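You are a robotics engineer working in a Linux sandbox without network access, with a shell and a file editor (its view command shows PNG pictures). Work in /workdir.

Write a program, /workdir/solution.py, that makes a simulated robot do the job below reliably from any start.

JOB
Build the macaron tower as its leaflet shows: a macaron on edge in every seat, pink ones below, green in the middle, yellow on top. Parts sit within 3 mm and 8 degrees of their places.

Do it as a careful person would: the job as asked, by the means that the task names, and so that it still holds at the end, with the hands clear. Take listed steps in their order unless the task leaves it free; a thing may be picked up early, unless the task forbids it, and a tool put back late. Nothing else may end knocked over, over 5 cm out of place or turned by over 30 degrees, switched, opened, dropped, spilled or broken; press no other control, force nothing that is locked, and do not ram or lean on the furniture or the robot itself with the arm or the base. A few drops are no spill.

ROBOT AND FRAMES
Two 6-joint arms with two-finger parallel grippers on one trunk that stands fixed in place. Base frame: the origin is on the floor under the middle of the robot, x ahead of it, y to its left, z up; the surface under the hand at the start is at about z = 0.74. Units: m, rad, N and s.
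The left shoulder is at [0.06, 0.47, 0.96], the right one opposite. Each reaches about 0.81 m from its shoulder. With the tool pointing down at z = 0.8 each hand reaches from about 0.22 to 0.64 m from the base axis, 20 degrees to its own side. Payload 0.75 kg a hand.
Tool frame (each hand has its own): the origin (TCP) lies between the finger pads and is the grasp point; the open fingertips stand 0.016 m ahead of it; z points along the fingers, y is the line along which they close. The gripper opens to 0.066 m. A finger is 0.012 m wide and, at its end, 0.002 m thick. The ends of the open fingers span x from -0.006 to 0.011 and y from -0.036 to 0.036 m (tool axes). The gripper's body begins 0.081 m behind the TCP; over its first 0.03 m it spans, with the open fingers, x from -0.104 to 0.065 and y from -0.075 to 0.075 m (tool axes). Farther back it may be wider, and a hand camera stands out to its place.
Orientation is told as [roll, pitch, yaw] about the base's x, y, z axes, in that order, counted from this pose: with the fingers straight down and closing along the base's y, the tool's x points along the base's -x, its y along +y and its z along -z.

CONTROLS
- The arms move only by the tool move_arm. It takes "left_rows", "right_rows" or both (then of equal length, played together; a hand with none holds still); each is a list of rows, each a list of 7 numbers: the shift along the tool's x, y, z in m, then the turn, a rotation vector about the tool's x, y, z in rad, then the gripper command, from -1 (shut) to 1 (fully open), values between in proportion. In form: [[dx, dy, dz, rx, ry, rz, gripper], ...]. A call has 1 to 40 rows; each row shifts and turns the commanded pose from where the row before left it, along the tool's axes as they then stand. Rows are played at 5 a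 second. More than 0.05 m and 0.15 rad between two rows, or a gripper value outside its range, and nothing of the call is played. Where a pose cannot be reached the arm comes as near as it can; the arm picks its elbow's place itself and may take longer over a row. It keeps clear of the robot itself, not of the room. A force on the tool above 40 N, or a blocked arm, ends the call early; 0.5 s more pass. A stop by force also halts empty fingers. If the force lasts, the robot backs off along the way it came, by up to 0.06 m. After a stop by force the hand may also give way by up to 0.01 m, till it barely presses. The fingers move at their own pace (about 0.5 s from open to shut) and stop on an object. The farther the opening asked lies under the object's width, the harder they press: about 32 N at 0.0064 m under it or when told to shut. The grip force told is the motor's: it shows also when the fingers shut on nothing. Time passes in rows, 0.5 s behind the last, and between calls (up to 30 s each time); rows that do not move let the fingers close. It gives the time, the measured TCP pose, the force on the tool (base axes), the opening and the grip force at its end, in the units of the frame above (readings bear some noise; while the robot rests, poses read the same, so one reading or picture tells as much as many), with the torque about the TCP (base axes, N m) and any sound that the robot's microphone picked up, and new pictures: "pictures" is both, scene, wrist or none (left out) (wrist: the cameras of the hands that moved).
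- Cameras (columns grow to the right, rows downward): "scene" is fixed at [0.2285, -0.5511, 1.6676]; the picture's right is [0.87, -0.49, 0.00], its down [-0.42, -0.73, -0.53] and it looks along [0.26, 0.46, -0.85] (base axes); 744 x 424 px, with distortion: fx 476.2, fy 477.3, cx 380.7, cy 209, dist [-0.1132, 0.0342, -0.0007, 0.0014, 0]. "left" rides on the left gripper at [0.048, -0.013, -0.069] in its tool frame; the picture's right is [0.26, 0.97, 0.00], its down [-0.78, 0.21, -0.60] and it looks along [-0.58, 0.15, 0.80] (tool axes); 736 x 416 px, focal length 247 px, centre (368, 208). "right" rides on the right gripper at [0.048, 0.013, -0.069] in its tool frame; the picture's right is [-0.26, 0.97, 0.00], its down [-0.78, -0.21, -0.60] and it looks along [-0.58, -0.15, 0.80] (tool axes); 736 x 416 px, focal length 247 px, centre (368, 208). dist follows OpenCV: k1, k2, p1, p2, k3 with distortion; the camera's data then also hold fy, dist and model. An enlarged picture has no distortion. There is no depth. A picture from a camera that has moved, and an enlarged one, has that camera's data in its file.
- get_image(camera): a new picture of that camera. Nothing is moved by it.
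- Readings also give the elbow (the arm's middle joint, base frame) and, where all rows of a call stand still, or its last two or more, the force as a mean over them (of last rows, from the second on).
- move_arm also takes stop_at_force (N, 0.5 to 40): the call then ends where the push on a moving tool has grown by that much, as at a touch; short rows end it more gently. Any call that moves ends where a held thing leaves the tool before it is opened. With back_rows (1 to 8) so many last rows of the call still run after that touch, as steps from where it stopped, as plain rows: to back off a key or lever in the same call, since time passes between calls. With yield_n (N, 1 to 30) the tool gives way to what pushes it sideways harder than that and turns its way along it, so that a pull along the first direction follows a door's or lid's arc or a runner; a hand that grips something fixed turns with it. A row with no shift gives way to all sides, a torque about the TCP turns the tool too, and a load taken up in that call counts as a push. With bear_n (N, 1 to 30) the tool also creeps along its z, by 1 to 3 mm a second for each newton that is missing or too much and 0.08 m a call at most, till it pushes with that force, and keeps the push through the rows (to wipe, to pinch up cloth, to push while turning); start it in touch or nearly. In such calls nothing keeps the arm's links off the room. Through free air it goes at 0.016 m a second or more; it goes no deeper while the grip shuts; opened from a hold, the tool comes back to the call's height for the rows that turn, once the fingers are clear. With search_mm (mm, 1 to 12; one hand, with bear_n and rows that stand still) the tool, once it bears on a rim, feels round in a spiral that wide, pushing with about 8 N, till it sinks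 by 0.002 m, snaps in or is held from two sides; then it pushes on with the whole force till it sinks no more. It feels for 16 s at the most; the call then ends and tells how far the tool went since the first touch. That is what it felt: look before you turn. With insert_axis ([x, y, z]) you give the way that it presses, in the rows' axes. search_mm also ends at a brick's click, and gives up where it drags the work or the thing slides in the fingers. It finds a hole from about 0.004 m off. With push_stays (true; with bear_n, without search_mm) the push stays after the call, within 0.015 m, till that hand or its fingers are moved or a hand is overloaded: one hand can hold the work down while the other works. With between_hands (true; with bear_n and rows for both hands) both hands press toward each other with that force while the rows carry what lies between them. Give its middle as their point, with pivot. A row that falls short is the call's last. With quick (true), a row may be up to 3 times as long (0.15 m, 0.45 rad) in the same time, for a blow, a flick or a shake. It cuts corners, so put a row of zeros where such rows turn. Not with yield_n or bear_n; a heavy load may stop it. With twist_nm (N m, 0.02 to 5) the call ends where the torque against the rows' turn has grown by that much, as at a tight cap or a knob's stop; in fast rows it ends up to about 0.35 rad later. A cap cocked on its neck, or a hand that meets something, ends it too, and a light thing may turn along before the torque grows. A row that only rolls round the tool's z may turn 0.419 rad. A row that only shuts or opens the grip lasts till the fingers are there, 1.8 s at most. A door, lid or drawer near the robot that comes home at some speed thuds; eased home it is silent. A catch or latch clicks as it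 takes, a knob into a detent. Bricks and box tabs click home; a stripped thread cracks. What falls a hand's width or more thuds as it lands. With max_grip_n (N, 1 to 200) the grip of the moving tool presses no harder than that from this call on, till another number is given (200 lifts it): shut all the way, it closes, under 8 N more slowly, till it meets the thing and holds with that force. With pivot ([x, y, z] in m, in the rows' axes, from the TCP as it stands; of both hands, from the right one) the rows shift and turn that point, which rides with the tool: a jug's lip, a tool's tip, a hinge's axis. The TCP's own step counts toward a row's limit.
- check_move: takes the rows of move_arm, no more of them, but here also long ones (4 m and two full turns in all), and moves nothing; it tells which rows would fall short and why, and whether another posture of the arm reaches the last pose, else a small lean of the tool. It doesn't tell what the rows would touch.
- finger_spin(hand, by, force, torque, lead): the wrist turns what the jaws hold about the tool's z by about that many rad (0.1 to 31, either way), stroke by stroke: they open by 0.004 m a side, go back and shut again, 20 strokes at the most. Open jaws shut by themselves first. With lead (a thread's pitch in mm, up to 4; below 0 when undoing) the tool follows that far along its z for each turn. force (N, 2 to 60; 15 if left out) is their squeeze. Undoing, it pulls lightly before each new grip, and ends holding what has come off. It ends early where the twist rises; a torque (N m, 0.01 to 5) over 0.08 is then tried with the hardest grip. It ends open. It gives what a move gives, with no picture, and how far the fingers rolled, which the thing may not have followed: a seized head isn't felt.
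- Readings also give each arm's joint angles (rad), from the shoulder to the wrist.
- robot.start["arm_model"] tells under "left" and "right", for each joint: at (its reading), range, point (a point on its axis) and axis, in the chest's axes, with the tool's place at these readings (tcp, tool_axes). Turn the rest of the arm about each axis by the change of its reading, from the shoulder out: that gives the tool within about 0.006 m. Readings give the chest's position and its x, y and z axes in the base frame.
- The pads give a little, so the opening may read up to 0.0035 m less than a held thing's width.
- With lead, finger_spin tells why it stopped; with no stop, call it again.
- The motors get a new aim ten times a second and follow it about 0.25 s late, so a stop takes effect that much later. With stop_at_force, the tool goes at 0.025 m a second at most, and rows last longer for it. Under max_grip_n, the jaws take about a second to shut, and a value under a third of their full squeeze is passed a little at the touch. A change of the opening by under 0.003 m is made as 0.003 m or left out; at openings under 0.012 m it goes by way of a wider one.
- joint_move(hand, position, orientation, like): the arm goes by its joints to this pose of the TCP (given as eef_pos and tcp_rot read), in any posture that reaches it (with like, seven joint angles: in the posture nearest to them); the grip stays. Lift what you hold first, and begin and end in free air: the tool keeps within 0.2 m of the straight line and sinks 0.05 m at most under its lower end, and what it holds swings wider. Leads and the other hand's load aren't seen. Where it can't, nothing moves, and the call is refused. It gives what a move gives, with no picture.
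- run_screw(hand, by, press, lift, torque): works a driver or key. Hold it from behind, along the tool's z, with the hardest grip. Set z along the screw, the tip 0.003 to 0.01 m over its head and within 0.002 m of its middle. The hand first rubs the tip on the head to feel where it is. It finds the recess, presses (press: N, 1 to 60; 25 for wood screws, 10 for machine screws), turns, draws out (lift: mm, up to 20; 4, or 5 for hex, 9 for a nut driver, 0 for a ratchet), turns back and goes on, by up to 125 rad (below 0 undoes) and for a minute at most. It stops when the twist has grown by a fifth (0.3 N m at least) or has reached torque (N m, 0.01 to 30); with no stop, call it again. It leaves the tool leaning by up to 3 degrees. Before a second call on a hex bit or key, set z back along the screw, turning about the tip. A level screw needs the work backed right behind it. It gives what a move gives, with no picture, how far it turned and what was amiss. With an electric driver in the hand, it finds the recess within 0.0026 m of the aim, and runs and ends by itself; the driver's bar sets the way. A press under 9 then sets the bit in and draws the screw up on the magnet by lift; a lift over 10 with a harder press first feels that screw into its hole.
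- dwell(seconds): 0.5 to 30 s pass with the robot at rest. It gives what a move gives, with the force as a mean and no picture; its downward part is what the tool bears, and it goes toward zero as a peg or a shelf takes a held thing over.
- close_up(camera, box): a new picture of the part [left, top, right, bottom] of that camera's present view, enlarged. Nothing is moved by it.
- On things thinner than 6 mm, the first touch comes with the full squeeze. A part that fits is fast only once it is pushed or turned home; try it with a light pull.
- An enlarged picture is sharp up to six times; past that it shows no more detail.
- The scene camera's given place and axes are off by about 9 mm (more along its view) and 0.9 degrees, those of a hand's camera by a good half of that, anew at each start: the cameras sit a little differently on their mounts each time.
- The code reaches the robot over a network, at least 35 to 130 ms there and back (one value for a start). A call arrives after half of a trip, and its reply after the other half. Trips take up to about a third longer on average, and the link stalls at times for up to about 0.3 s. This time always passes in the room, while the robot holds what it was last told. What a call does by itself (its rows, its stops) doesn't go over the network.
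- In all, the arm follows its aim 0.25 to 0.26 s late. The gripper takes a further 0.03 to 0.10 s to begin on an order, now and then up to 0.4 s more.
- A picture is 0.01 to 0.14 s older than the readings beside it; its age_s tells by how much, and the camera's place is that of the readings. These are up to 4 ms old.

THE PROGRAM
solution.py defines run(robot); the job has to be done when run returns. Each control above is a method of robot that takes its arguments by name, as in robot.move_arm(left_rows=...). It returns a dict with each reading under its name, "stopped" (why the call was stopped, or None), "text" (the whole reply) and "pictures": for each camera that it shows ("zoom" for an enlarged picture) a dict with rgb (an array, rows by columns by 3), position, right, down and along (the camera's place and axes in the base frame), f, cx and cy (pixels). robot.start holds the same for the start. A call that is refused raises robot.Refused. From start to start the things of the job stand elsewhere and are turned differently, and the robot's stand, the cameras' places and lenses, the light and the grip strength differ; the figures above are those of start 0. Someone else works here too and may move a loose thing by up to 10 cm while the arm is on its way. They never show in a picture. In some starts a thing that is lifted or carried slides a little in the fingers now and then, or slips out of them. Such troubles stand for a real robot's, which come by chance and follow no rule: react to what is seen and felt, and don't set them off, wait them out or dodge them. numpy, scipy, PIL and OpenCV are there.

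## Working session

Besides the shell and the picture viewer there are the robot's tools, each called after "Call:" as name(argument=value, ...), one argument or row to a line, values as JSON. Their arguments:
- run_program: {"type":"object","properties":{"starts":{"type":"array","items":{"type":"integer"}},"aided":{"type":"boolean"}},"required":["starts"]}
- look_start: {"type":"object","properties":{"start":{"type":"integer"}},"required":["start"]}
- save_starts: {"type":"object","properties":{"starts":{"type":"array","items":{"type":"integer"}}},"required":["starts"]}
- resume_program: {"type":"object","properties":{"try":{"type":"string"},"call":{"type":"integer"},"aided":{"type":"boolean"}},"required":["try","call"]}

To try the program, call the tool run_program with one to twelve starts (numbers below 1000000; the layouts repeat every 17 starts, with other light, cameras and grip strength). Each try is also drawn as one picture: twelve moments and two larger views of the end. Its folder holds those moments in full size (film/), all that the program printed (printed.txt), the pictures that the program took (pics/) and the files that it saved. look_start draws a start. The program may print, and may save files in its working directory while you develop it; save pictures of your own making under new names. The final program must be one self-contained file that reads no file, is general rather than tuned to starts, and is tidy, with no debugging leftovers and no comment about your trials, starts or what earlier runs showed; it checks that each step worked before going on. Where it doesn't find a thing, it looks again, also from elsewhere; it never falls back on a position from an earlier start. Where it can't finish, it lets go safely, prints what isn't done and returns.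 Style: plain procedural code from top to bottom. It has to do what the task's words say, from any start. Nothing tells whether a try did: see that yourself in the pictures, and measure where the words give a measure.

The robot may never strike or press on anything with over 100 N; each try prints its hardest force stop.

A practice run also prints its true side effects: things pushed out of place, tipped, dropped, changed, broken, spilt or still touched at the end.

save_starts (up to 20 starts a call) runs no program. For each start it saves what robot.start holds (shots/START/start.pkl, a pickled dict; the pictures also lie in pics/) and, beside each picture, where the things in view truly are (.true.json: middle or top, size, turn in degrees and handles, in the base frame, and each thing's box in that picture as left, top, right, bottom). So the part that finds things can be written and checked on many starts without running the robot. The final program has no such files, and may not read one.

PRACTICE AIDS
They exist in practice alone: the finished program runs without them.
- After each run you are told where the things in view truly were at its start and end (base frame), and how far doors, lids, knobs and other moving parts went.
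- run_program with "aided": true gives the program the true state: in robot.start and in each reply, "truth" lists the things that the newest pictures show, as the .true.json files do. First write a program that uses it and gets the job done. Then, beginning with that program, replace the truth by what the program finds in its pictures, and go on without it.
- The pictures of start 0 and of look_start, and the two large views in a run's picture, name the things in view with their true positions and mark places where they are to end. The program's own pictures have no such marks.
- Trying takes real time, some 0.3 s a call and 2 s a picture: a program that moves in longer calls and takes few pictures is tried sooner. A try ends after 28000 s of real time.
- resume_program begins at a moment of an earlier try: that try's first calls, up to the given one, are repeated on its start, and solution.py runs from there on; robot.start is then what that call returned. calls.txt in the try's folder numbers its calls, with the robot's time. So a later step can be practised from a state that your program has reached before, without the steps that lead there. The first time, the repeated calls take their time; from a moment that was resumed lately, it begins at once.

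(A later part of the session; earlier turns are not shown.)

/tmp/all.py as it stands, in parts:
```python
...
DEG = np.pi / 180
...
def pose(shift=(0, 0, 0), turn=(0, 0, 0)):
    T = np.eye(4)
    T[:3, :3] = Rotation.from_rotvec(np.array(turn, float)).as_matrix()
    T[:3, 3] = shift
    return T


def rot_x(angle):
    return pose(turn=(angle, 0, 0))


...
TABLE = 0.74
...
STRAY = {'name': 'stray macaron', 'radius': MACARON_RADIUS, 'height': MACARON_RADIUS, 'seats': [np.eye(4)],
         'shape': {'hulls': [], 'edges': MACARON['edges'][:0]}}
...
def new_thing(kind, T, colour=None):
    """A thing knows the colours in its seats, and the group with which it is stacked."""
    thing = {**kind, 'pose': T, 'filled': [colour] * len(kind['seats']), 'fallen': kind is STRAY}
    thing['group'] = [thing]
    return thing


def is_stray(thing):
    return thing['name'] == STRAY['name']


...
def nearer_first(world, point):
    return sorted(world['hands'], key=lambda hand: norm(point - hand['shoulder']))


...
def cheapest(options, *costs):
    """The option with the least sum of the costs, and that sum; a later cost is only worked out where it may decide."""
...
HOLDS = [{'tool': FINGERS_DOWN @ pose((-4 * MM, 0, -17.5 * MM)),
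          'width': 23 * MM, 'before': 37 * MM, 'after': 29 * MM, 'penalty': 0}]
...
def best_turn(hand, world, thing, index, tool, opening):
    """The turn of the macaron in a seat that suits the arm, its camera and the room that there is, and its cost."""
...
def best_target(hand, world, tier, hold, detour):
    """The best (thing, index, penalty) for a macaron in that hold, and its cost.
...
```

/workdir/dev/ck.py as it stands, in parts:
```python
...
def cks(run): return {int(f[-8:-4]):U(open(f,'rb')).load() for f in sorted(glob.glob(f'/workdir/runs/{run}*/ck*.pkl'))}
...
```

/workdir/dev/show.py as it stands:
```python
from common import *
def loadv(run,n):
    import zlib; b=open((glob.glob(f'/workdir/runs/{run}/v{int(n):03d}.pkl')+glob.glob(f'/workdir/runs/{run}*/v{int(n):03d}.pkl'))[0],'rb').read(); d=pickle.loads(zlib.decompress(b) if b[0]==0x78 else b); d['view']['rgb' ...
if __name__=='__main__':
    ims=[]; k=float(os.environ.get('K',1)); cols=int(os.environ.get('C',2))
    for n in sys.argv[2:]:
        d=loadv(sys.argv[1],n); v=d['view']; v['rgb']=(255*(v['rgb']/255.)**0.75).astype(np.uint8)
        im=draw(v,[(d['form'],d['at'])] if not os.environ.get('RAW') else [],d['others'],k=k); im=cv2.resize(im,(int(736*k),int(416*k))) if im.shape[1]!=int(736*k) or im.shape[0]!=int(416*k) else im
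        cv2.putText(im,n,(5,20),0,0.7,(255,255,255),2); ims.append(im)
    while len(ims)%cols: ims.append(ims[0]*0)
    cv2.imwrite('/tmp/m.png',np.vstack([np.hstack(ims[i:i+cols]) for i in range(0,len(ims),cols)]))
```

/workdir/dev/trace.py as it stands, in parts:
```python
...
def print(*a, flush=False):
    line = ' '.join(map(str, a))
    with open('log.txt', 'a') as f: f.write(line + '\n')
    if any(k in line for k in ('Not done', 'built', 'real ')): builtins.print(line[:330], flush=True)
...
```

```bash
cd /workdir; cat src/60_macarons.py src/70_tiers.py src/90_run.py
```

```text
# ---------------------------------------------------------------- moving macarons

SOFT_GRIP = 3.5
# A hold has the tool's pose in the macaron's frame, its width, and the openings on the way to it and on letting it go.
HOLDS = [{'tool': FINGERS_DOWN @ pose((-4 * MM, 0, -17.5 * MM)),
          'width': 23 * MM, 'before': 37 * MM, 'after': 29 * MM, 'penalty': 0}]
HOLDS += [{'tool': rot_x(tilt) @ rot_z(90 * DEG) @ FINGERS_DOWN @ pose((-4 * MM, 0, (3 * np.sin(tilt) ** 2 - 14) * MM)),
           'width': 41 * MM, 'before': 51 * MM, 'after': 47 * MM, 'penalty': 0.5} for tilt in np.arange(-75, 91, 15) * DEG]
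# The turns that leave a macaron as it is.
TURNS = [rot_z(flip) @ rot_y(spin) for flip in (0, np.pi) for spin in np.arange(0, 360, 10) * DEG]


def way_out(thing, index, T):
    """The direction in which the tool at the pose T leaves a seat."""
    up = UP if is_stray(thing) else (thing['pose'] @ thing['seats'][index])[:3, 2]
    up = up - T[:3, 1] * (up @ T[:3, 1])
    return up / norm(up)


def best_turn(hand, world, thing, index, tool, opening):
    """The turn of the macaron in a seat that suits the arm, its camera and the room that there is, and its cost."""
    seat = thing['seats'][index]
    obstacles = pieces_of(world['things'], (thing, index))
    crown = apply(thing['pose'] @ seat, [(x * MM, 0, 0) for x in (-10, 0, 10)]) + 15 * MM * UP

    def effort(_, T):
        near = pose(0.044 * way_out(thing, index, T)) @ T
        return max(strain(hand, T), strain(hand, near)) + 0.1 * strain(hand, far_from(world, near))

    options = [(turn, thing['pose'] @ seat @ turn @ tool) for turn in TURNS]
    option, cost = cheapest([(turn, T) for turn, T in options if T[2, 2] < -np.cos(56 * DEG)],
                            lambda _, T: 0.5 * np.arccos(min(1, -T[2, 2])) ** 2 + T[2, 1] ** 2,
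                            effort, lambda _, T: hidden(crown, (T @ hand['mount'])[:3, 3], obstacles).mean(),
                            lambda _, T: crowding(world, T, opening, obstacles))
    return (option[0], cost) if cost < TOO_HARD else (None, np.inf)


def free_spots(world):
    """The roomiest places between the racks at which a macaron can be laid flat."""
    right, left = sorted(rack['pose'][1, 3] for rack in world['racks'])
    points = np.array([(x, y, TABLE + 18 * MM) for x in np.arange(0.3, 0.61, 0.05) for y in np.linspace(right, left, 9)])
    room = gaps(points, pieces_of(world['things']), 0.09)
    return [new_thing(STRAY, pose(points[k]) @ rot_x(90 * DEG))
            for k in np.argsort(0.05 * points[:, 0] - room)[:4] if room[k] > 0.04]


def best_target(hand, world, tier, hold, detour):
    """The best (thing, index, penalty) for a macaron in that hold, and its cost.

    That is an empty seat on the hand's side that keeps the tier balanced, or another; or else a place from which
    it can be gripped anew."""
    arms = np.array([(tier['pose'] @ seat - tier['pose'])[:2, 3] for seat in tier['seats']])
    load = arms[[bool(colour) for colour in tier['filled']]].sum(0)
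    empty = sorted((k for k, colour in enumerate(tier['filled']) if not colour),
                   key=lambda k: norm(load + arms[k]) - hand['sign'] * arms[k, 1])
    targets = [(tier, k, 0 if k == empty[0] else 0.5) for k in empty]
    for rack in world['racks']:
        taken = np.array([seat[:3, 3] for seat, colour in zip(SLOTS, rack['filled']) if colour]).reshape(-1, 3)
        targets += [(rack, k, detour + 0.2 * (norm(taken - seat[:3, 3]) < 0.05).sum())
                    for k, seat in enumerate(SLOTS) if not rack['filled'][k]]
    targets += [(spot, 0, 2 * detour + 1) for spot in free_spots(world)]
    return cheapest(targets, lambda thing, k, penalty: penalty,
                    lambda thing, k, _: best_turn(hand, world, thing, k, hold['tool'], hold['after'])[1])


def take(hand, world, thing, index, hold):
    """Lifts a macaron out of its seat; tells whether the fingers got there. One that is out of its seat counts as missing."""
    def in_its_seat(view):
        if not (is_stray(thing) or sits_well(hand, view, thing, index, thing['filled'][index], 2)):
            thing['filled'][index] = None
        return thing['filled'][index]

    grasp = thing['seats'][index] @ best_turn(hand, world, thing, index, hold['tool'], hold['before'])[0] @ hold['tool']
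    up = way_out(thing, index, thing['pose'] @ grasp)
    set_grip(hand, hold['before'])
    if not home_in(hand, world, thing, lambda: thing['pose'] @ grasp, 0.022 * up, in_its_seat):
        return False
    hand['colour'], thing['filled'][index] = thing['filled'][index], None
    grab(hand, MACARON, inv(hold['tool']), hold['width'], SOFT_GRIP)
    back_off(hand, up, (0.012, 0.03))
    return True


def put(hand, world, thing, index, hold):
    """Sets the held macaron into a seat, and notes it there if it sits well; tells whether it was let go."""
    turn = best_turn(hand, world, thing, index, hold['tool'], hold['after'])[0]
    place = thing['seats'][index] @ turn
    up = way_out(thing, index, thing['pose'] @ place @ hold['tool'])

    def goal():
        deeper = (inv(hold['tool']) - hand['held'])[2, 3]
        return pose(up * np.clip(deeper, 3 * MM, 6 * MM)) @ thing['pose'] @ place @ inv(hand['held'])

    if not home_in(hand, world, thing, goal, 0.021 * up):
        return False
    let_go(hand, hold['after'])
    back_off(hand, up, (0.012, 0.035))
    if not is_stray(thing):
        thing['filled'][index] = hand['colour']
        view = measure(hand, snapshot(hand), thing)
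        if not (view and sits_well(hand, view, thing, index, hand['colour'])):
            trace('BADLY SEATED', thing['name'], index)
            thing['filled'][index] = None
    return True


def move_macaron(world, tier, source, index, tries):
    """Moves a macaron to the tier, or to where it can be gripped better; tells whether there is a way to try."""
    detour = (0.8 if is_stray(source) else 1.6) + 0.3 * tries
    place = (source['pose'] @ source['seats'][index])[:3, 3]
    nearer = nearer_first(world, place)[0]
    if is_stray(source) and not study(nearer, world, source):
        return True
    failed = [id(hold) for where, hold in world['failed'] if norm(where - place) < 0.025]
    (hand, hold), cost = cheapest(
        [(hand, hold) for hand in world['hands'] for hold in HOLDS],
        lambda hand, hold: hold['penalty'] + 0.3 * (hand is not nearer) + 0.5 * failed.count(id(hold)),
        lambda hand, hold: best_turn(hand, world, source, index, hold['tool'], hold['before'])[1],
        lambda hand, hold: best_target(hand, world, tier, hold, detour)[1])
    trace('plan', hand['side'], [h is hold for h in HOLDS].index(True), cost)
    if cost == np.inf:
        if is_stray(source):
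            world['out of reach'].append(source['pose'][:3, 3])
            source['filled'][0] = None
        return is_stray(source)
    make_room(world, hand)
    if not take(hand, world, source, index, hold):
        trace('TAKE FAILED')
        world['failed'].append((place, hold))
        if not (is_stray(source) or find(hand, world, source)):
            return False
    for _ in range(4):
        if not holds(hand):
            break
        (thing, k, _), cost = best_target(hand, world, tier, hold, detour)
        trace('target', thing['name'], k, cost)
        if cost == np.inf or put(hand, world, thing, k, hold):
            break
        trace('PUT FAILED', hand['opening'], tool_now(hand))
        if holds(hand) and not is_stray(thing):
            find(hand, world, thing)
    put_back(hand, world)
    world['last place'] = tool_now(hand)[:3, 3] + 0.03 * tool_now(hand)[:3, 2]
    return True


def recount(world, tier):
    """Looks at all seats of a filled tier, and notes those as empty that don't show their macaron."""
    hand, shares = nearer_first(world, tier['pose'][:3, 3])[0], [0] * len(tier['seats'])
    inspect(hand, world, tier, lambda view: count_seats(hand, view, tier, shares))
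    tier['filled'] = [colour if share > 0.3 else None for colour, share in zip(tier['filled'], shares)]
    world['last place'] = tier['pose'][:3, 3]


def fill(world, tier, colour):
    """Fills the seats of a tier with the macarons of a colour; one that is missing is searched for and comes first."""
    tries, counted = 0, False
    while tries < 12:
        world['things'] = [thing for thing in world['things'] if not is_stray(thing) or thing['filled'][0]]
        racks = sorted(world['racks'], key=lambda rack: -rack['filled'].count(colour))
        sources = [(thing, k) for thing in [*filter(is_stray, world['things']), *racks]
                   for k, held in enumerate(thing['filled']) if held == colour]
        empty = tier['filled'].count(None)
        trace('=====', colour, empty, len(sources), tries, world=world)
        if not empty and counted:
            return True
        if not empty:
            recount(world, tier)
            counted = True
        elif len(sources) < empty:
            trace('LOST', world['last place'], post=world)
            if not find_macaron(world, tier, colour):
                return False
        else:
            if not (keep_base_near(world) and move_macaron(world, tier, *sources[0], tries)):
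                return False
            tries = 0 if tier['filled'].count(None) < empty else tries + 1
    return False


# ---------------------------------------------------------------- moving the base and the tiers

COLUMN_WIDTH, SEAT_LENGTH, WIDE_OPENING, FIRM_GRIP = 28 * MM, 40 * MM, 54 * MM, 25
COLUMN_REACH = 0.73


def column_grasps(hand, thing):
    """The width of a thing's column, and (tool pose in the thing's frame, penalty) pairs for gripping it."""
    facing = azimuth_of(thing['pose'][:3, 3] - hand['shoulder']) - yaw_of(thing['pose'])
    return COLUMN_WIDTH, [(pose((0, 0, thing['column'] - 10 * MM)) @ rot_z(facing + swing) @ rot_y(-tilt) @ FINGERS_DOWN
                           @ pose((-4 * MM, 0, -2 * MM)), 0.3 * tilt ** 2 + 0.1 * swing ** 2)
                          for tilt in np.arange(0, 66, 5) * DEG for swing in np.arange(-60, 61, 15) * DEG]


def seat_grasps(tier):
    """The same for gripping an empty seat by its ends, from outside."""
    return SEAT_LENGTH, [(pose((*1.07 * seat[:2, 3], 13 * MM)) @ rot_z(azimuth_of(-seat[:2, 3]) + swing) @ rot_y(-tilt)
                          @ FINGERS_DOWN @ pose((-4 * MM, 0, -16 * MM)), 0.3 * tilt ** 2 + 8 * swing ** 2)
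                         for seat in tier['seats'] for tilt in np.arange(0, 56, 5) * DEG for swing in (-0.2, 0, 0.2)]


def grip_firmly(hand, world, thing, width, grasps, ends):
    """Takes the grasp with which the arm best gets a thing to one of the end poses; gives that pose's number, or None."""
    obstacles, others = pieces_of(world['things']), pieces_of(other for other in world['things'] if other is not thing)
    (grasp, _, number), cost = cheapest(
        [(grasp, penalty, k) for grasp, penalty in grasps for k in range(len(ends))], lambda grasp, penalty, k: penalty,
        lambda grasp, _, k: max(strain(hand, raised(T @ grasp, rise)) for T in (thing['pose'], ends[k]) for rise in (0, 0.04)),
        lambda grasp, _, k: crowding(world, thing['pose'] @ grasp, WIDE_OPENING, obstacles),
        lambda grasp, _, k: crowding(world, ends[k] @ grasp, WIDE_OPENING, others))
    trace('column', cost, grasp)
    set_grip(hand, WIDE_OPENING)
    if cost > TOO_HARD or not home_in(hand, world, thing, lambda: thing['pose'] @ grasp, -0.028 * (thing['pose'] @ grasp)[:3, 2]):
        return None
    if grab(hand, thing['shape'], inv(tool_now(hand)) @ thing['pose'], width, FIRM_GRIP):
        return number
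    leave(hand)
    return None


def leave(hand):
    """Stops pushing, opens the fingers and draws them back."""
    glide(hand, tool_now(hand), learn=False)
    let_go(hand, WIDE_OPENING)
    back_off(hand, -tool_now(hand)[:3, 2], (0.02, 0.06))


def slide(hand, world, thing, width, grasps, way):
    """Slides a thing over the table by the shift that way() gives."""
    if grip_firmly(hand, world, thing, width, grasps, [pose(way()) @ thing['pose']]) is None:
        return
    start, shift = tool_now(hand), way()
    path = [joints_to(hand, pose(t * shift) @ start) for t in np.linspace(0, 1, int(norm(shift) / 0.04) + 2)[1:]]
    follow(hand, path, 0.03, learn=False)
    trace('slid', shift, (tool_now(hand) - start)[:3, 3], hand['reply']['stopped'], hand['reply'][hand['side'] + '_force'])
    move_group(thing, pose((tool_now(hand) - start)[:3, 3] * [1, 1, 0]) @ thing['pose'])
    leave(hand)


def building_place(world):
    """The place nearest to both shoulders to which the base can slide without touching anything."""
    base = world['base']
    start = base['pose'][:3, 3]
    around = np.vstack([apply(thing['pose'], thing['shape']['edges'][:, :3] if thing['shape']['hulls'] else MACARON_SOLID)[:, :2]
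                        for thing in world['things'] if thing is not base])
    least = min(base['radius'] + 0.02, norm(around - start[:2]).min() - 2 * MM)

    def free(place):
        return all(norm(around - (start + t * (place - start))[:2]).min() > least for t in np.linspace(0, 1, 20))

    places = [start] + [np.array([x, y, TABLE]) for x in np.arange(0.33, 0.7, 0.01) for y in np.arange(-0.2, 0.2, 0.01)]
    places.sort(key=lambda place: max(norm(place - hand['shoulder']) for hand in world['hands']))
    return next(place for place in places if free(place))


def keep_base_near(world):
    """Slides the base, which is too heavy to lift, to where both hands reach all its seats; tells whether it is seen."""
    base = world['base']
    if len(base['group']) > 1 or norm(base['pose'][:3, 3] - world['site']) < 0.045:
        return True
    hand = nearer_first(world, base['pose'][:3, 3])[0]
    for attempt in range(4):
        if not find(hand, world, base):
            return False
        if attempt == 3 or norm(building_place(world) - base['pose'][:3, 3]) < 0.04:
            break
        slide(hand, world, base, *column_grasps(hand, base), lambda: building_place(world) - base['pose'][:3, 3])
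    world['site'] = base['pose'][:3, 3].copy()
    return True


def watch(eye, hand, below, tier, expected):
    """Measures from the other hand how a tier stands over the one below; gives its pose, or None."""
    carrier = (hand_shape(hand['opening']), tool_now(hand))
    view = snapshot(eye, raised(below['pose'], 0.03)[:3, 3], 0.11)
    view = measure(eye, view, below, [carrier, (tier['shape'], expected)], wider=False)
    if not view:
        return None
    others = [carrier, *in_hand(eye)]
    T, score = locate(view, tier['shape'], expected, 0.021, np.array([-6, 0, 6]) * DEG, others, (-0.009, -0.003, 0.003, 0.009))
    trace('watch', inv(expected) @ T, score, view=view, form=tier['shape'], at=T, others=others)
    return T if score > SEEN else None


def lower_onto_peg(hand, eye, tier, below, key):
    """Lines the carried tier up over the peg and lowers it; tells whether it is home."""
    def offset():
        T = watch(eye, hand, below, tier, tool_now(hand) @ hand['held']) if holds(hand) else None
        if T is not None:
            hand['held'] = inv(tool_now(hand)) @ T
            trace('off', inv(below['pose'] @ key) @ T)
            return inv(below['pose'] @ key) @ T

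    for _ in range(12):
        off = offset()
        if off is None:
            return False
        end = below['pose'] @ key @ inv(hand['held'])
        if not line_up(hand, raised(end, 0.016), end, 0.7 * MM):
            return False
        if norm(off[:3, 3] - 0.016 * UP) > 4 * MM or norm(turn_of(off)) > 2 * DEG:
            continue
        for heights, engaged in (((0.012, 0.006), 9.5 * MM), ((-0.002,), 5 * MM)):
            off = offset() if all(glide(hand, raised(end, height), learn=height > 0.01) for height in heights) else None
            if off is None:
                return False
            if off[2, 3] > engaged or norm(off[:2, 3]) > 3 * MM:
                break
        else:
            return True
        glide(hand, raised(end, 0.02))
    return False


def carry_tier(hand, eye, world, tier, below, key, swing):
    """Carries the gripped tier onto the peg, while the other hand's camera watches; tells whether it is home."""
    point = below['pose'][:3, 3]
    back_off(hand, UP, (0.015, 0.04))
    travel(eye, viewpoint(eye, point, point[2] + 0.17, swing, 0.25), safe_height(world))
    set_grip(eye, FULL_OPENING)
    return (holds(hand) and measure(eye, snapshot(eye, point + 0.03 * UP, 0.16), below, reach=0.13)
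            and travel(hand, raised(below['pose'] @ key, 0.035) @ inv(hand['held']), safe_height(world) + 0.02, 0.15)
            and lower_onto_peg(hand, eye, tier, below, key))


def stack(world, tier, below):
    """Sets a tier onto the peg of the one below; if its column is too far off, it is first pulled nearer by a seat."""
    keys = [pose((0, 0, below['column'])) @ rot_z(k * 120 * DEG) for k in range(3)]
    if not keep_base_near(world):
        return False
    for attempt, swing in enumerate((0, 0, 0, 0.35, -0.35, 0.2, -0.2)):
        hand, eye = nearer_first(world, tier['pose'][:3, 3])
        if not ((tier['fallen'] or find(hand, world, below, lambda view: read_key(hand, below)))
                and find(hand, world, tier, lambda view: tier['name'] == TOP['name'] or read_key(hand, tier))):
            return False
        away = (tier['pose'][:3, 3] - hand['shoulder']) * [1, 1, 0]
        if norm(away) > COLUMN_REACH and attempt < 3:
            slide(hand, world, tier, *seat_grasps(tier), lambda: -0.045 * away / norm(away))
            continue
        number = grip_firmly(hand, world, tier, *column_grasps(hand, tier), [below['pose'] @ key for key in keys])
        if number is None:
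            continue
        if not carry_tier(hand, eye, world, tier, below, keys[number], swing):
            trace('TIER FAILED', hand['opening'], tool_now(hand), post=world)
            put_back(hand, world)
            continue
        leave(hand)
        rest(hand, safe_height(world) + 0.07)
        T = watch(eye, hand, below, tier, below['pose'] @ keys[number])
        tier.update(pose=below['pose'] @ keys[number] if T is None else T, fallen=True)
        off = inv(below['pose'] @ keys[number]) @ tier['pose']
        trace('off', off)
        if T is not None and norm(off[:3, 3]) < 2.5 * MM and norm(turn_of(off)) < 4 * DEG:
            tier.update(pose=below['pose'] @ keys[number], fallen=False, group=below['group'])
            below['group'].append(tier)
            return True
    return False


# ---------------------------------------------------------------- the job

def new_world(robot):
    """The hands and the things, each with the part of the table on which it is searched for."""
    things = []
    for kind, x, y, reach in ((RACK, 0.5, 0.28, 0.28), (RACK, 0.5, -0.28, 0.28), (BASE, 0.55, 0, 0.28),
                              (MIDDLE, 0.6, 0, 0.49), (TOP, 0.6, 0, 0.49)):
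        things.append(new_thing(kind, pose((x, y, TABLE)), 'unknown' if kind is RACK else None))
        things[-1]['region'] = np.array([x, y, TABLE]), reach
    return {'robot': robot, 'hands': [new_hand(robot, side) for side in ('left', 'right')], 'things': things,
            'racks': things[:2], 'base': things[2], 'middle': things[3], 'top': things[4], 'site': np.zeros(3),
            'out of reach': [], 'failed': []}


def ready_hand(hand, world):
    """Calibrates a hand's camera, if need be again before another background."""
    robot, side = hand['robot'], hand['side']
    for inward in np.array([10, 40, -10, 65]) * DEG:
        if calibrate(hand, robot.get_image(camera=side)['pictures'][side]):
            return True
        rest(hand, 1.0, inward)
    return False


def find_parts(world):
    found = all(spot(world, thing) for thing in world['things'])
    world['right rack'] = world['racks'][1]['pose'][1, 3]
    return found


def sort_colours(world):
    """Tells the macarons' colours apart; the pink ones of each rack set the balance of its camera."""
    tints = [[None] * len(SLOTS) for _ in world['racks']]
    for hand, rack, noted in zip(world['hands'], world['racks'], tints):
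        if not find(hand, world, rack, lambda view: read_tints(hand, view, rack, noted)):
            return False
    cast, coolness = np.moveaxis(tints, 2, 0)
    pink = cast < np.median(cast)
    coolness = coolness - (coolness * pink).sum(1, keepdims=True) / pink.sum(1, keepdims=True).clip(1)
    yellow = ~pink & (coolness <= np.sort(coolness[~pink])[len(TOP['seats']) - 1])
    trace('shades', cast, coolness)
    for rack, colours in zip(world['racks'], np.where(pink, 'pink', np.where(yellow, 'yellow', 'green'))):
        rack['filled'] = colours.tolist()
    return True


def build(world):
    """Takes the leaflet's steps in their order; gives the names of those that aren't done."""
    steps = [('calibrating the cameras', lambda: all(ready_hand(hand, world) for hand in world['hands'])),
             ('finding the parts', lambda: find_parts(world)),
             ('sorting the macarons', lambda: sort_colours(world)),
             ('the base', lambda: keep_base_near(world)),
             ('the pink macarons', lambda: fill(world, world['base'], 'pink')),
             ('the middle tier', lambda: stack(world, world['middle'], world['base'])),
             ('the green macarons', lambda: fill(world, world['middle'], 'green')),
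             ('the top tier', lambda: stack(world, world['top'], world['middle'])),
             ('the yellow macarons', lambda: fill(world, world['top'], 'yellow'))]
    for number, (name, step) in enumerate(steps):
        if number < world.get('step', 0): continue  # trace
        world['step'] = number  # trace
        trace('#####', name, world=world)
        try:
            done = step()
        except world['robot'].Refused as refusal:
            print('A call was refused:', refusal)
            done = False
        if not done:
            return [name for name, _ in steps[number:]]
    return []


def finish(world, left_over):
    for hand in world['hands']:
        put_back(hand, world)
        rest(hand, safe_height(world))
    trace('END', post=world)
    print('Not done: ' + ', '.join(left_over) + '.' if left_over else 'The tower is built.')


def run(robot):
    world = new_world(robot)
    finish(world, build(world))
```

```bash
cd /workdir; cat dev/ck.py dev/layouts.py dev/t_plan2.py dev/stress2.py dev/stress.py dev/trace.py dev/ev.sh dev/build.sh dev/resume.sh dev/common.py; ls runs/025_start17 | head -30; ls runs/035_start19
```

```text
from show import *
class U(pickle.Unpickler):
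    def persistent_load(s, p):
        p = p.split()
        return None if p[0] == 'robot' else np.zeros((int(p[1]), int(p[2]), 3), np.uint8) if p[0] == 'img' else globals()[p[0]][p[1]]
def cks(run): return {int(f[-8:-4]):U(open(f,'rb')).load() for f in sorted(glob.glob(f'/workdir/runs/{run}*/ck*.pkl'))}
if __name__=='__main__':
  for side in (0,1):
    for run in sys.argv[1:]:
      for n,w in cks(run).items():
        h=w['hands'][side]; j=np.delete(h['reply'][h['side']+'_joint angles'],2)*np.where([1,0,0,1,0,1],-h['sign'],1)
        print(n,h['side'],(h['lag'].T*1e3).round().astype(int).tolist(),'bias',six(h['bias']).round(1),'q-j',((h['q']-j)*1e3).round(1))
from common import *
def layout(s):
    th=[]
    for f in glob.glob(f'/workdir/shots/{s}/pics/*.true.json'): th+=json.load(open(f))['things']
    out={}
    for t in th:
        if t['name'] in('tower base','middle tier','top tier'): out[t['name']]=(*t['centre'][:2],t['yaw'])
        if t['name']=='macaron rack': out['L' if t['centre'][1]>0 else 'R']=(*t['centre'][:2],t['yaw'])
    out['mac']=sorted({(*t['centre'][:2],t['yaw']) for t in th if t['name']=='macaron'})
    out['names']={t['name'] for t in th}
    return out
if __name__=='__main__':
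    ims=[]
    for s in range(17):
        L=layout(s); print(s,{k:v for k,v in L.items() if k not in('mac','names')},len(L['mac']))
        p=load(f'/workdir/shots/{s}/pics/000_scene'); v=view_of(p); print('   cam',v['pose'][:3,3])
        X,Y=np.meshgrid(np.arange(1.0,0.05,-0.0025),np.arange(0.65,-0.65,-0.0025),indexing='ij')
        px=project(v,np.dstack([X,Y,0*X+0.74]))[0].astype(np.float32)
        im=cv2.remap(v['rgb'][...,::-1],px,None,cv2.INTER_LINEAR)
        for x in (0.2,): cv2.line(im,(0,int((1-x)/0.0025)),(600,int((1-x)/0.0025)),(0,255,0),1)
        cv2.circle(im,(260,int((1-0.34)/0.0025)),43,(0,0,255),1)
        cv2.putText(im,str(s),(5,20),0,0.7,(255,255,255),2); ims.append(im)
    ims.append(ims[0]*0)
    cv2.imwrite('/tmp/r1.png',np.vstack([np.hstack(ims[i:i+3]) for i in range(0,9,3)]))
    cv2.imwrite('/tmp/r2.png',np.vstack([np.hstack(ims[i:i+3]) for i in range(9,18,3)]))
from ck import *
run,n=sys.argv[1],int(sys.argv[2]); w=cks(run)[n]
tier,colour={4:(w['base'],'pink'),6:(w['middle'],'green'),8:(w['top'],'yellow')}[w['step']]
for h in w['hands']: h['bias']=np.eye(4)
w.setdefault('right rack',w['racks'][1]['pose'][1,3])
src=[(t,k) for t in [*filter(is_stray,w['things']),*w['racks']] for k,c in enumerate(t['filled']) if c==colour][0]
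print('source',(src[0]['pose']@src[0]['seats'][src[1]])[:3,3],(src[0]['pose']@src[0]['seats'][src[1]])[:3,1],'racks',[r['pose'][:3,3] for r in w['racks']],[r['filled'] for r in w['racks']])
TOO_HARD=99
for hand in w['hands']:
    for i,hold in enumerate(HOLDS):
        c=best_turn(hand,w,*src,hold['tool'],hold['before'])[1]
        if c>6: continue
        f=lambda t,ks:min([best_turn(hand,w,t,k,hold['tool'],hold['after'])[1] for k in ks] or [np.inf])
        print(hand['side'],i,'take %.2f'%c,'seat %.2f'%f(tier,[k for k,c in enumerate(tier['filled']) if not c]),'racks',*['%.2f'%f(r,[k for k,c in enumerate(r['filled']) if not c]) for r in w['racks']],'spot',*['%.2f'%f(s,[0]) for s in free_spots(w)],flush=True)
print([s['pose'][:2,3] for s in free_spots(w)])
# ---- development only: lets macarons go just over the rack to try out the recovery
_DROP = {'p': 0.17, 'dice': None}
_take = take
def take(hand, world, thing, index, hold):
    if _DROP['dice'] is None: _DROP['dice'] = np.random.default_rng(int(abs(hand['given'].sum() + hand['mount'].sum()) * 1e7) + _T['calls'])
    done, d = _take(hand, world, thing, index, hold), _DROP['dice']
    if done and hand['held'] is not None and not is_stray(thing) and d.random() < _DROP['p']:
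        glide(hand, pose(d.uniform([-0.012, -0.014, 0], [0.012, 0.014, 0.06])) @ tool_now(hand) @ pose(turn=d.normal(size=3) * 0.15), 0.1)
        grip = hand['grip']
        hand['grip'] = float(np.clip(2 * (hand['opening'] + 0.008) / FULL_OPENING - 1, -1, 1)); play(hand, [hand['command']] * 3)
        trace('DROP', tool_now(hand)[:3, 3])
        glide(hand, raised(tool_now(hand), 0.03), 0.1)
        hand['grip'] = grip; play(hand, [hand['command']] * 3); hand['held'] = None
    return done
# ---- development only: lets macarons go in mid-carry to try out the recovery
_DROP = {'p': 0.09, 'dice': None, 'arm': False, 'tiers': 0.12, 'move': 0.045}
_travel = travel
def travel(hand, T, height, speed=0.2):
    if _DROP['dice'] is None: _DROP['dice'] = np.random.default_rng(int(abs(hand['given'].sum() + hand['mount'].sum()) * 1e7) + _T['calls'])
    if hand['held'] is not None and hand.get('_tag') is not hand['taken']:
        hand['_tag'] = hand['taken']
        if hand['load'] is MACARON:
            _DROP['arm'] = not _DROP.get('just') and _DROP['dice'].random() < _DROP['p']
        else:
            _DROP['arm'] = not _DROP.get('tier', {}).get(id(hand['load'])) and _DROP['dice'].random() < _DROP['tiers']
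            _DROP.setdefault('tier', {})[id(hand['load'])] = True
        _DROP['just'] = _DROP['arm']
    return _travel(hand, T, height, speed)
_play = play
def play(hand, poses, **options):
    if _DROP['arm'] and hand['held'] is not None and len(poses) > 8:
        _DROP['arm'] = False
        k = int(_DROP['dice'].integers(1, len(poses)))
        _play(hand, poses[:k]); grip = hand['grip']
        hand['grip'] = float(np.clip(2 * (hand['opening'] + 0.006) / FULL_OPENING - 1, -1, 1)); _play(hand, (poses[k:] + poses[-1:] * 3)[:3])
        trace('DROP', k, len(poses), tool_now(hand)[:3, 3])
        hand['grip'] = grip; _play(hand, [hand['command']] * 3); hand['held'] = None
        return False
    return _play(hand, poses, **options)
_home_in = home_in
def home_in(hand, world, thing, *a):
    if _DROP['dice'] is not None and not is_stray(thing) and not _DROP.get('moved') and _DROP['dice'].random() < _DROP['move'] * (3 if thing['name'] != 'rack' and hand['held'] is None else 1):
        for _ in range(50):
            az, r, yaw = _DROP['dice'].uniform([0, 0.04, -0.3], [6.283, 0.1, 0.3])
            P = pose((r * np.cos(az), r * np.sin(az), 0)) @ thing['pose'] @ rot_z(yaw * _DROP['dice'].integers(2))
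            if P[0, 3] > 0.32 and norm((P[:3, 3] - hand['shoulder'])[:2]) < max(0.55, norm((thing['pose'][:3, 3] - hand['shoulder'])[:2])):
                trace('BELIEF SHIFT', thing['name'], inv(thing['pose']) @ P); move_group(thing, P); _DROP['moved'] = True
                break
    else: _DROP['moved'] = False
    return _home_in(hand, world, thing, *a)


# ---- development only
import pickle, time, os, zlib, base64
np.set_printoptions(precision=3, suppress=True, linewidth=200)
_T = {'n': 0, 'calls': 0, 'clock': 0, 'truth': None, 't0': time.time()}
_RESUME = None
import builtins
def print(*a, flush=False):
    line = ' '.join(map(str, a))
    with open('log.txt', 'a') as f: f.write(line + '\n')
    if any(k in line for k in ('Not done', 'built', 'real ')): builtins.print(line[:330], flush=True)
def _fmt(x):
    if isinstance(x, np.ndarray) and x.shape == (4, 4):
        return '[%s | %s]' % (' '.join('%.1f' % v for v in x[:3, 3] * 1e3), ' '.join('%.1f' % v for v in turn_of(x) / DEG))
    if isinstance(x, (float, np.floating)): return '%.4g' % x
    return str(x).replace('\n', '')
class _Pk(pickle.Pickler):
    def persistent_id(s, o):
        if isinstance(o, _Spy): return 'robot'
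        for k in ('BASE', 'MIDDLE', 'TOP', 'RACK'):
            for f in ('shape', 'seats'):
                if o is globals()[k][f]: return k + ' ' + f
        if isinstance(o, np.ndarray) and o.ndim == 3 and o.dtype == np.uint8: return 'img %d %d' % o.shape[:2]
def trace(*a, view=None, form=None, at=None, others=(), world=None, post=None):
    tag = ''
    if post is not None: world = post
    if world is not None:
        with open('ck%04d.pkl' % _T['calls'], 'wb') as f: _Pk(f).dump(world)
    if view is not None:
        _T['n'] += 1; tag = 'v%03d' % _T['n']
        at = a[2] if at is None else at
        with open(tag + '.pkl', 'wb') as f:
            small = lambda F: {'hulls': [(p.astype(np.float32), m, r) for p, m, r in F['hulls']], 'edges': F['edges'].astype(np.float32)}
            f.write(zlib.compress(pickle.dumps(dict(jpg=cv2.imencode('.png', view['rgb'])[1], view={k: view[k] for k in ('pose', 'f', 'centre')}, form=small(form), at=at, others=[(small(blank(F)), T) for F, T in others], what=str(a[:2]), truth=_T['truth'])), 1))
    print('%4d %4.0fs' % (_T['calls'], _T['clock']), *map(_fmt, a), tag, flush=True)
    if post is not None and _T['truth'] and _POST: _post(post)
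_POST = True
def _post(world):
    """True state: every macaron against the nearest true seat."""
    seen = {}; robot = world['robot'].r
    for cam in ('scene', 'left', 'right'):
        _T['calls'] += 1
        for t in robot.get_image(camera=cam).get('truth') or []: seen[(t['name'], tuple(t['centre']))] = t
    seats = []
    for t in seen.values():
        K = {'tower base': BASE, 'middle tier': MIDDLE, 'top tier': TOP}.get(t['name'])
        if K:
            print('   true', t['name'], t['centre'], t['yaw'], t['tilt'])
            seats += [(K['name'], pose((*t['centre'][:2], t['foot_top_z'][0])) @ rot_z(t['yaw'] * DEG) @ S) for S in K['seats']]
        if t['name'] == 'macaron rack': seats += [('rack', pose((*t['centre'][:2], TABLE)) @ rot_z((t['yaw'] + 90) * DEG) @ S) for S in SLOTS]
    seats += [('rack', r['pose'] @ S) for r in world['racks'] for S in SLOTS]
    out = []
    for t in seen.values():
        if t['name'] == 'macaron' and seats:
            d, n = min((norm(S[:3, 3] - t['centre']) * 1e3, n) for n, S in seats)
            out.append('%s %.1f/%d' % (n[0], d, min(t['tilt'], 180 - t['tilt'])) if d < 3 or (n == 'rack' and d < 22 and abs(t['centre'][2] - 0.768) < 0.002) else '?? %s %s tilt %s' % (t['centre'], t['yaw'], t['tilt']))
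    print('   TRUE macarons', len(out), sorted(o for o in out if o[0] != 'r'), flush=True)
def _moved(truth):
    for t in truth:
        if t['name'] == 'macaron': continue
        key = t['name'] + (' L' if t['name'] == 'macaron rack' and t['centre'][1] > 0 else '')
        old = _T.setdefault('things', {}).get(key); _T['things'][key] = t
        if old and 'centre' in t and (norm(np.subtract(old['centre'][:2], t['centre'][:2])) > 0.004 or t.get('tilt') != old.get('tilt') and abs(t.get('tilt', 0) - old.get('tilt', 0)) > 5):
            print('%4d      MOVED' % _T['calls'], key, old['centre'], old.get('yaw'), '->', t['centre'], t.get('yaw'), t.get('tilt'), flush=True)
class _Spy:
    def __init__(s, r): s.r = r; s.start = r.start; s.Refused = r.Refused
    def __getattr__(s, n):
        def f(**k):
            _T['calls'] += 1
            r = getattr(s.r, n)(**k); _T['clock'] = r.get('clock', _T['clock'])
            if r.get('truth'): _T['truth'] = r['truth']; _moved(r['truth'])
            extra = [l for l in r['text'].split('\n') if l and not l.startswith(('stops so far', 'clock', 'left_', 'right_', 'chest', 'left joints', 'right joints'))]
            if n in ('move_arm', 'joint_move') and (extra or r['stopped']): trace('!!!', r['stopped'], extra)
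            return r
        return f
_run = run
def run(robot):
    spy = _Spy(robot)
    if _RESUME:
        import io
        class U(pickle.Unpickler):
            def persistent_load(s, p):
                p = p.split()
                return spy if p[0] == 'robot' else np.zeros((int(p[1]), int(p[2]), 3), np.uint8) if p[0] == 'img' else globals()[p[0]][p[1]]
        _T['calls'] = _RESUME[0]
        globals().get('_experiment', lambda w: finish(w, build(w)))(_fix(U(io.BytesIO(zlib.decompress(base64.b64decode(_RESUME[1])))).load()))
    else: _run(spy)
    print('real %.0f s, cpu %.0f s' % (time.time() - _T['t0'], time.process_time()))
def _fix(w):
    """Brings a world from an older checkpoint up to date."""
    w.setdefault('out of reach', [])
    w.setdefault('right rack', w['racks'][1]['pose'][1, 3])
    w['failed'] = []
    return w
#!/bin/bash
# ev.sh RUN : the troubles of a run, briefly
awk '/ plan /{plan=$0} / target /{t=$0; if (plan !~ /plan (left|right) 0 0\./ && plan !~ /plan (left|right) [5-8] 1\./) print t} / plan /{if ($0 !~ /plan (left|right) 0 0\./ && $0 !~ /plan (left|right) [5-8] 1\./) print} /DROP|BADLY|BLOCKED|TAKE FAILED|TIER FAILED|left the tool|out of reach|force/{print substr($0,1,130)} /PUT FAILED/{if ($5>0) print} /TRUE mac/{ if (match($0,/\?\?[^\x27]*/)) print "        ", substr($0,RSTART,RLENGTH)} /STRAY\?/{ n=NF; if ($(n-2)>0.45) print}' /workdir/runs/$1/log.txt | cut -c1-140
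#!/bin/bash
cd /workdir; cat src/*.py dev/trace.py "$@" > solution.py; python3 -m py_compile solution.py
#!/bin/bash
# resume.sh RUN CALL [extra files]
cd /workdir; R=$1; C=$2; shift 2
python3 -c "
import zlib,base64
print('_RESUME = (%d, %r)'%($C, base64.b64encode(zlib.compress(open('runs/$R/ck%04d.pkl'%$C,'rb').read()))))" > /tmp/resume_blob.py
dev/build.sh /tmp/resume_blob.py "$@"
import json,pickle,glob,sys,os,time
sys.path.insert(0,'/workdir/dev')
from mont import mont
def _load_src(upto=99):
    return ''.join(open(f).read() for f in sorted(glob.glob('/workdir/src/*.py')) if int(os.path.basename(f)[:2])<=upto)
def trace(*a,**k): pass
exec(compile(_load_src(),'src','exec'),globals())
np.set_printoptions(precision=3,suppress=True,linewidth=170)
def load(f):
    f=f[:-4] if f.endswith('.png') else f
    p={k:(np.array(v) if isinstance(v,list) else v) for k,v in json.load(open(f+'.json')).items()}
    p['rgb']=cv2.imread(f+'.png')[...,::-1].copy(); return p
def draw(view,things,others=(),k=1.0,img=None,col=(0,0,255)):
    im=cv2.resize(view['rgb'][...,::-1],None,fx=k,fy=k,interpolation=cv2.INTER_CUBIC) if img is None else img
    for i,(form,T) in enumerate(things):
        p=outline(view,form,T,[*others,*things[:i],*things[i+1:]])[:,:3]
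        for u in (project(view,apply(T,p))[0]+0.5)*k-0.5: cv2.circle(im,(int(round(u[0])),int(round(u[1]))),1 if k>1.6 else 0,col,-1)
    return im
def six(T): return np.r_[T[:3,3]*1e3,turn_of(T)/DEG]
calls.txt
ck0000.pkl
ck0002.pkl
ck0018.pkl
ck0024.pkl
ck0055.pkl
ck0109.pkl
ck0151.pkl
ck0179.pkl
ck0205.pkl
ck0249.pkl
ck0298.pkl
ck0318.pkl
ck0325.pkl
ck0381.pkl
ck0407.pkl
ck0441.pkl
ck0477.pkl
ck0497.pkl
ck0512.pkl
ck0555.pkl
ck0614.pkl
ck0645.pkl
ck0693.pkl
ck0740.pkl
ck0788.pkl
ck0815.pkl
ck0860.pkl
film.png
log.txt
```

```bash
cd /workdir/dev; cat > t_chain.py <<'E'
"""Planner chains for a stray that lies flat, without the robot."""
from ck import *
def world_of(run, stage=4, nth=0):
    ws=[w for n,w in cks(run).items() if w.get('step')==stage and 'last place' in w or w.get('step')==stage]
    w=ws[min(nth,len(ws)-1)]
    w['things']=[t for t in w['things'] if not is_stray(t)]
    w.setdefault('right rack',w['racks'][1]['pose'][1,3]); w['failed']=[]; w['out of reach']=[]
    for h in w['hands']: h['bias']=np.eye(4)
    return w
def chain(w,tier,T,colour,limit=6):
    src,idx=new_thing(STRAY,T,colour),0; w['things'].append(src); out=[]
    for tries in range(limit):
        detour=(0.8 if is_stray(src) else 1.6)+0.3*tries
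        place=(src['pose']@src['seats'][idx])[:3,3]; nearer=nearer_first(w,place)[0]
        (hand,hold),cost=cheapest([(h,o) for h in w['hands'] for o in HOLDS],lambda h,o:o['penalty']+0.3*(h is not nearer),
            lambda h,o:best_turn(h,w,src,idx,o['tool'],o['before'])[1],lambda h,o:best_target(h,w,tier,o,detour)[1])
        if cost==np.inf: out.append('NONE'); break
        src['filled'][idx]=None
        (t,k,_),c=best_target(hand,w,tier,hold,detour)
        w['things']=[x for x in w['things'] if not is_stray(x)]
        P=t['pose']@t['seats'][k]
        out.append('%s%d>%s(%.2f,%.2f%s) %.1f'%(hand['side'][0],[h is hold for h in HOLDS].index(True),t['name'][:5],P[0,3],P[1,3],' flat' if abs(P[2,1])>0.9 else '',cost))
        if t is tier: break
        if is_stray(t): t['filled'][0]=colour; w['things'].append(t)
        else: t['filled'][k]=colour
        src,idx=t,k
    else: out.append('LOOP')
    src['filled'][idx]=None
    w['things']=[x for x in w['things'] if not is_stray(x)]
    return out
if __name__=='__main__':
    run,stage,nth=sys.argv[1],int(sys.argv[2]),int(sys.argv[3]); w=world_of(run,stage,nth)
    tier,colour={4:(w['base'],'pink'),6:(w['middle'],'green'),8:(w['top'],'yellow')}[w['step']]
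    print([ (t['name'],t['pose'][:2,3]) for t in w['things']],[r['filled'] for r in w['racks']],tier['filled'])
    for xy in sys.argv[4:]:
        x,y=map(float,xy.split(',')); t0=time.time()
        print(xy,chain(w,tier,pose((x,y,TABLE+0.0115))@rot_x(90*DEG),colour),'%.0fs'%(time.time()-t0),flush=True)
E
ls ../runs | head -60; (timeout 500 python3 t_chain.py 025_start19 4 2 0.311,-0.283 0.306,-0.216 &  timeout 500 python3 t_chain.py 025_start20 4 2 0.311,-0.283 0.306,-0.216; wait)
```

```text
002_start1
003_start3
004_start2
005_start3
006_start3
007_start3
008_start3
009_start2
010_start4
010_start5
011_start4
012_start4
013_start4
014_start4
015_start4
016_start4
017_start4
018_start4
019_start1
019_start2
019_start3
019_start4
019_start5
019_start6
020_start4
021_start0
021_start1
021_start2
021_start3
022_start10
022_start11
022_start12
022_start13
022_start14
022_start15
022_start4
022_start5
022_start6
022_start7
022_start8
022_start9
023_start10
023_start14
023_start7
023_start9
024_start14
024_start15
024_start7
024_start9
025_start17
025_start18
025_start19
025_start20
025_start21
025_start22
025_start23
025_start24
026_start19
027_start19
028_start23
[('rack', array([0.43 , 0.245])), ('rack', array([ 0.462, -0.274])), ('base', array([ 0.368, -0.01 ])), ('middle tier', array([0.723, 0.274])), ('top tier', array([ 0.664, -0.188]))] [[None, 'green', None, 'green', 'pink', 'yellow', 'green', 'pink', 'pink'], ['yellow', 'pink', 'green', 'pink', 'green', 'pink', 'pink', 'green', 'yellow']] [None, None, 'pink', 'pink', None, None, None, None, None]
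0.311,-0.283 ['r10>base(0.39,-0.09) 2.3'] 8s
[('rack', array([0.464, 0.258])), ('rack', array([ 0.48 , -0.276])), ('base', array([ 0.357, -0.012])), ('middle tier', array([0.733, 0.265])), ('top tier', array([ 0.636, -0.245]))] [[None, 'green', None, 'green', 'pink', 'yellow', 'green', 'pink', 'pink'], ['yellow', 'pink', 'green', 'pink', 'green', 'pink', 'pink', 'green', 'yellow']] [None, 'pink', 'pink', None, None, None, None, None, None]
0.311,-0.283 ['r10>base(0.36,-0.09) 2.5'] 8s
0.306,-0.216 ['r10>base(0.39,-0.09) 2.4'] 8s
0.306,-0.216 ['r10>base(0.36,-0.09) 2.5'] 8s
```

```bash
cd /workdir/dev; (for n in 5 7 9; do timeout 500 python3 t_chain.py 025_start19 4 $n 0.311,-0.283 0.306,-0.216; done > /tmp/a.txt &  for n in 5 7 9; do timeout 500 python3 t_chain.py 025_start20 4 $n 0.311,-0.283 0.306,-0.216; done > /tmp/b.txt; wait); cat /tmp/a.txt /tmp/b.txt | cut -c1-420
```

```text
[('rack', array([0.43 , 0.244])), ('rack', array([ 0.462, -0.274])), ('base', array([ 0.367, -0.009])), ('middle tier', array([0.723, 0.274])), ('top tier', array([ 0.664, -0.188]))] [[None, 'green', None, 'green', None, 'yellow', 'green', None, None], ['yellow', 'pink', 'green', 'pink', 'green', 'pink', 'pink', 'green', 'yellow']] [None, 'pink', 'pink', 'pink', 'pink', None, None, None, None]
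0.311,-0.283 ['r10>base(0.39,-0.08) 2.3'] 7s
0.306,-0.216 ['r10>base(0.39,-0.08) 2.4'] 7s
[('rack', array([0.431, 0.242])), ('rack', array([ 0.462, -0.274])), ('base', array([ 0.365, -0.009])), ('middle tier', array([0.723, 0.274])), ('top tier', array([ 0.664, -0.188]))] [[None, 'green', None, 'green', None, 'yellow', 'green', None, None], ['yellow', 'pink', 'green', 'pink', 'green', 'pink', 'pink', 'green', 'yellow']] [None, 'pink', 'pink', 'pink', 'pink', None, None, None, None]
0.311,-0.283 ['r10>base(0.39,-0.08) 2.3'] 7s
0.306,-0.216 ['r10>base(0.39,-0.08) 2.4'] 7s
[('rack', array([0.426, 0.242])), ('rack', array([ 0.462, -0.274])), ('base', array([ 0.365, -0.01 ])), ('middle tier', array([0.709, 0.291])), ('top tier', array([ 0.639, -0.173]))] [[None, 'green', None, 'green', None, 'yellow', 'green', 'pink', None], ['yellow', 'pink', 'green', 'pink', 'green', 'pink', 'pink', 'green', 'yellow']] [None, 'pink', 'pink', 'pink', 'pink', None, None, None, None]
0.311,-0.283 ['r10>base(0.39,-0.09) 2.3'] 8s
0.306,-0.216 ['r10>base(0.39,-0.09) 2.4'] 8s
[('rack', array([0.465, 0.254])), ('rack', array([ 0.48 , -0.276])), ('base', array([ 0.357, -0.014])), ('middle tier', array([0.733, 0.265])), ('top tier', array([ 0.636, -0.245]))] [[None, 'green', None, 'green', None, 'yellow', 'green', None, None], ['yellow', 'pink', 'green', 'pink', 'green', 'pink', 'pink', 'green', 'yellow']] ['pink', 'pink', 'pink', 'pink', None, None, None, None, 'pink']
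0.311,-0.283 ['r10>base(0.36,-0.09) 2.5'] 7s
0.306,-0.216 ['r10>base(0.36,-0.09) 2.4'] 7s
[('rack', array([0.465, 0.254])), ('rack', array([ 0.481, -0.274])), ('base', array([ 0.356, -0.005])), ('middle tier', array([0.733, 0.265])), ('top tier', array([ 0.636, -0.245]))] [[None, 'green', None, 'green', None, 'yellow', 'green', None, None], ['yellow', None, 'green', None, 'green', 'pink', 'pink', 'green', 'yellow']] ['pink', 'pink', 'pink', 'pink', None, None, 'pink', 'pink', 'pink']
0.311,-0.283 ['r11>stray(0.30,-0.27 flat) 4.1', 'r9>base(0.30,-0.06) 4.0'] 16s
0.306,-0.216 ['r11>stray(0.30,-0.27 flat) 4.1', 'r9>base(0.30,-0.06) 4.0'] 17s
[('rack', array([0.465, 0.254])), ('rack', array([ 0.482, -0.274])), ('base', array([ 0.358, -0.006])), ('middle tier', array([0.733, 0.265])), ('top tier', array([ 0.636, -0.245]))] [[None, 'green', None, 'green', None, 'yellow', 'green', None, None], ['yellow', None, 'green', None, 'green', None, None, 'green', 'yellow']] ['pink', 'pink', 'pink', 'pink', 'pink', 'pink', 'pink', 'pink', 'pink']
0.311,-0.283 ['r11>stray(0.30,-0.27 flat) 4.1', 'r11>stray(0.30,-0.27 flat) 4.6', 'r11>stray(0.30,-0.27 flat) 5.2', 'r11>stray(0.30,-0.27 flat) 5.8', 'r11>stray(0.30,-0.27 flat) 6.4', 'r11>stray(0.30,-0.27 flat) 7.0', 'LOOP'] 44s
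0.306,-0.216 ['r11>stray(0.30,-0.27 flat) 4.1', 'r11>stray(0.30,-0.27 flat) 4.6', 'r11>stray(0.30,-0.27 flat) 5.2', 'r11>stray(0.30,-0.27 flat) 5.8', 'r11>stray(0.30,-0.27 flat) 6.4', 'r11>stray(0.30,-0.27 flat) 7.0', 'LOOP'] 40s
```

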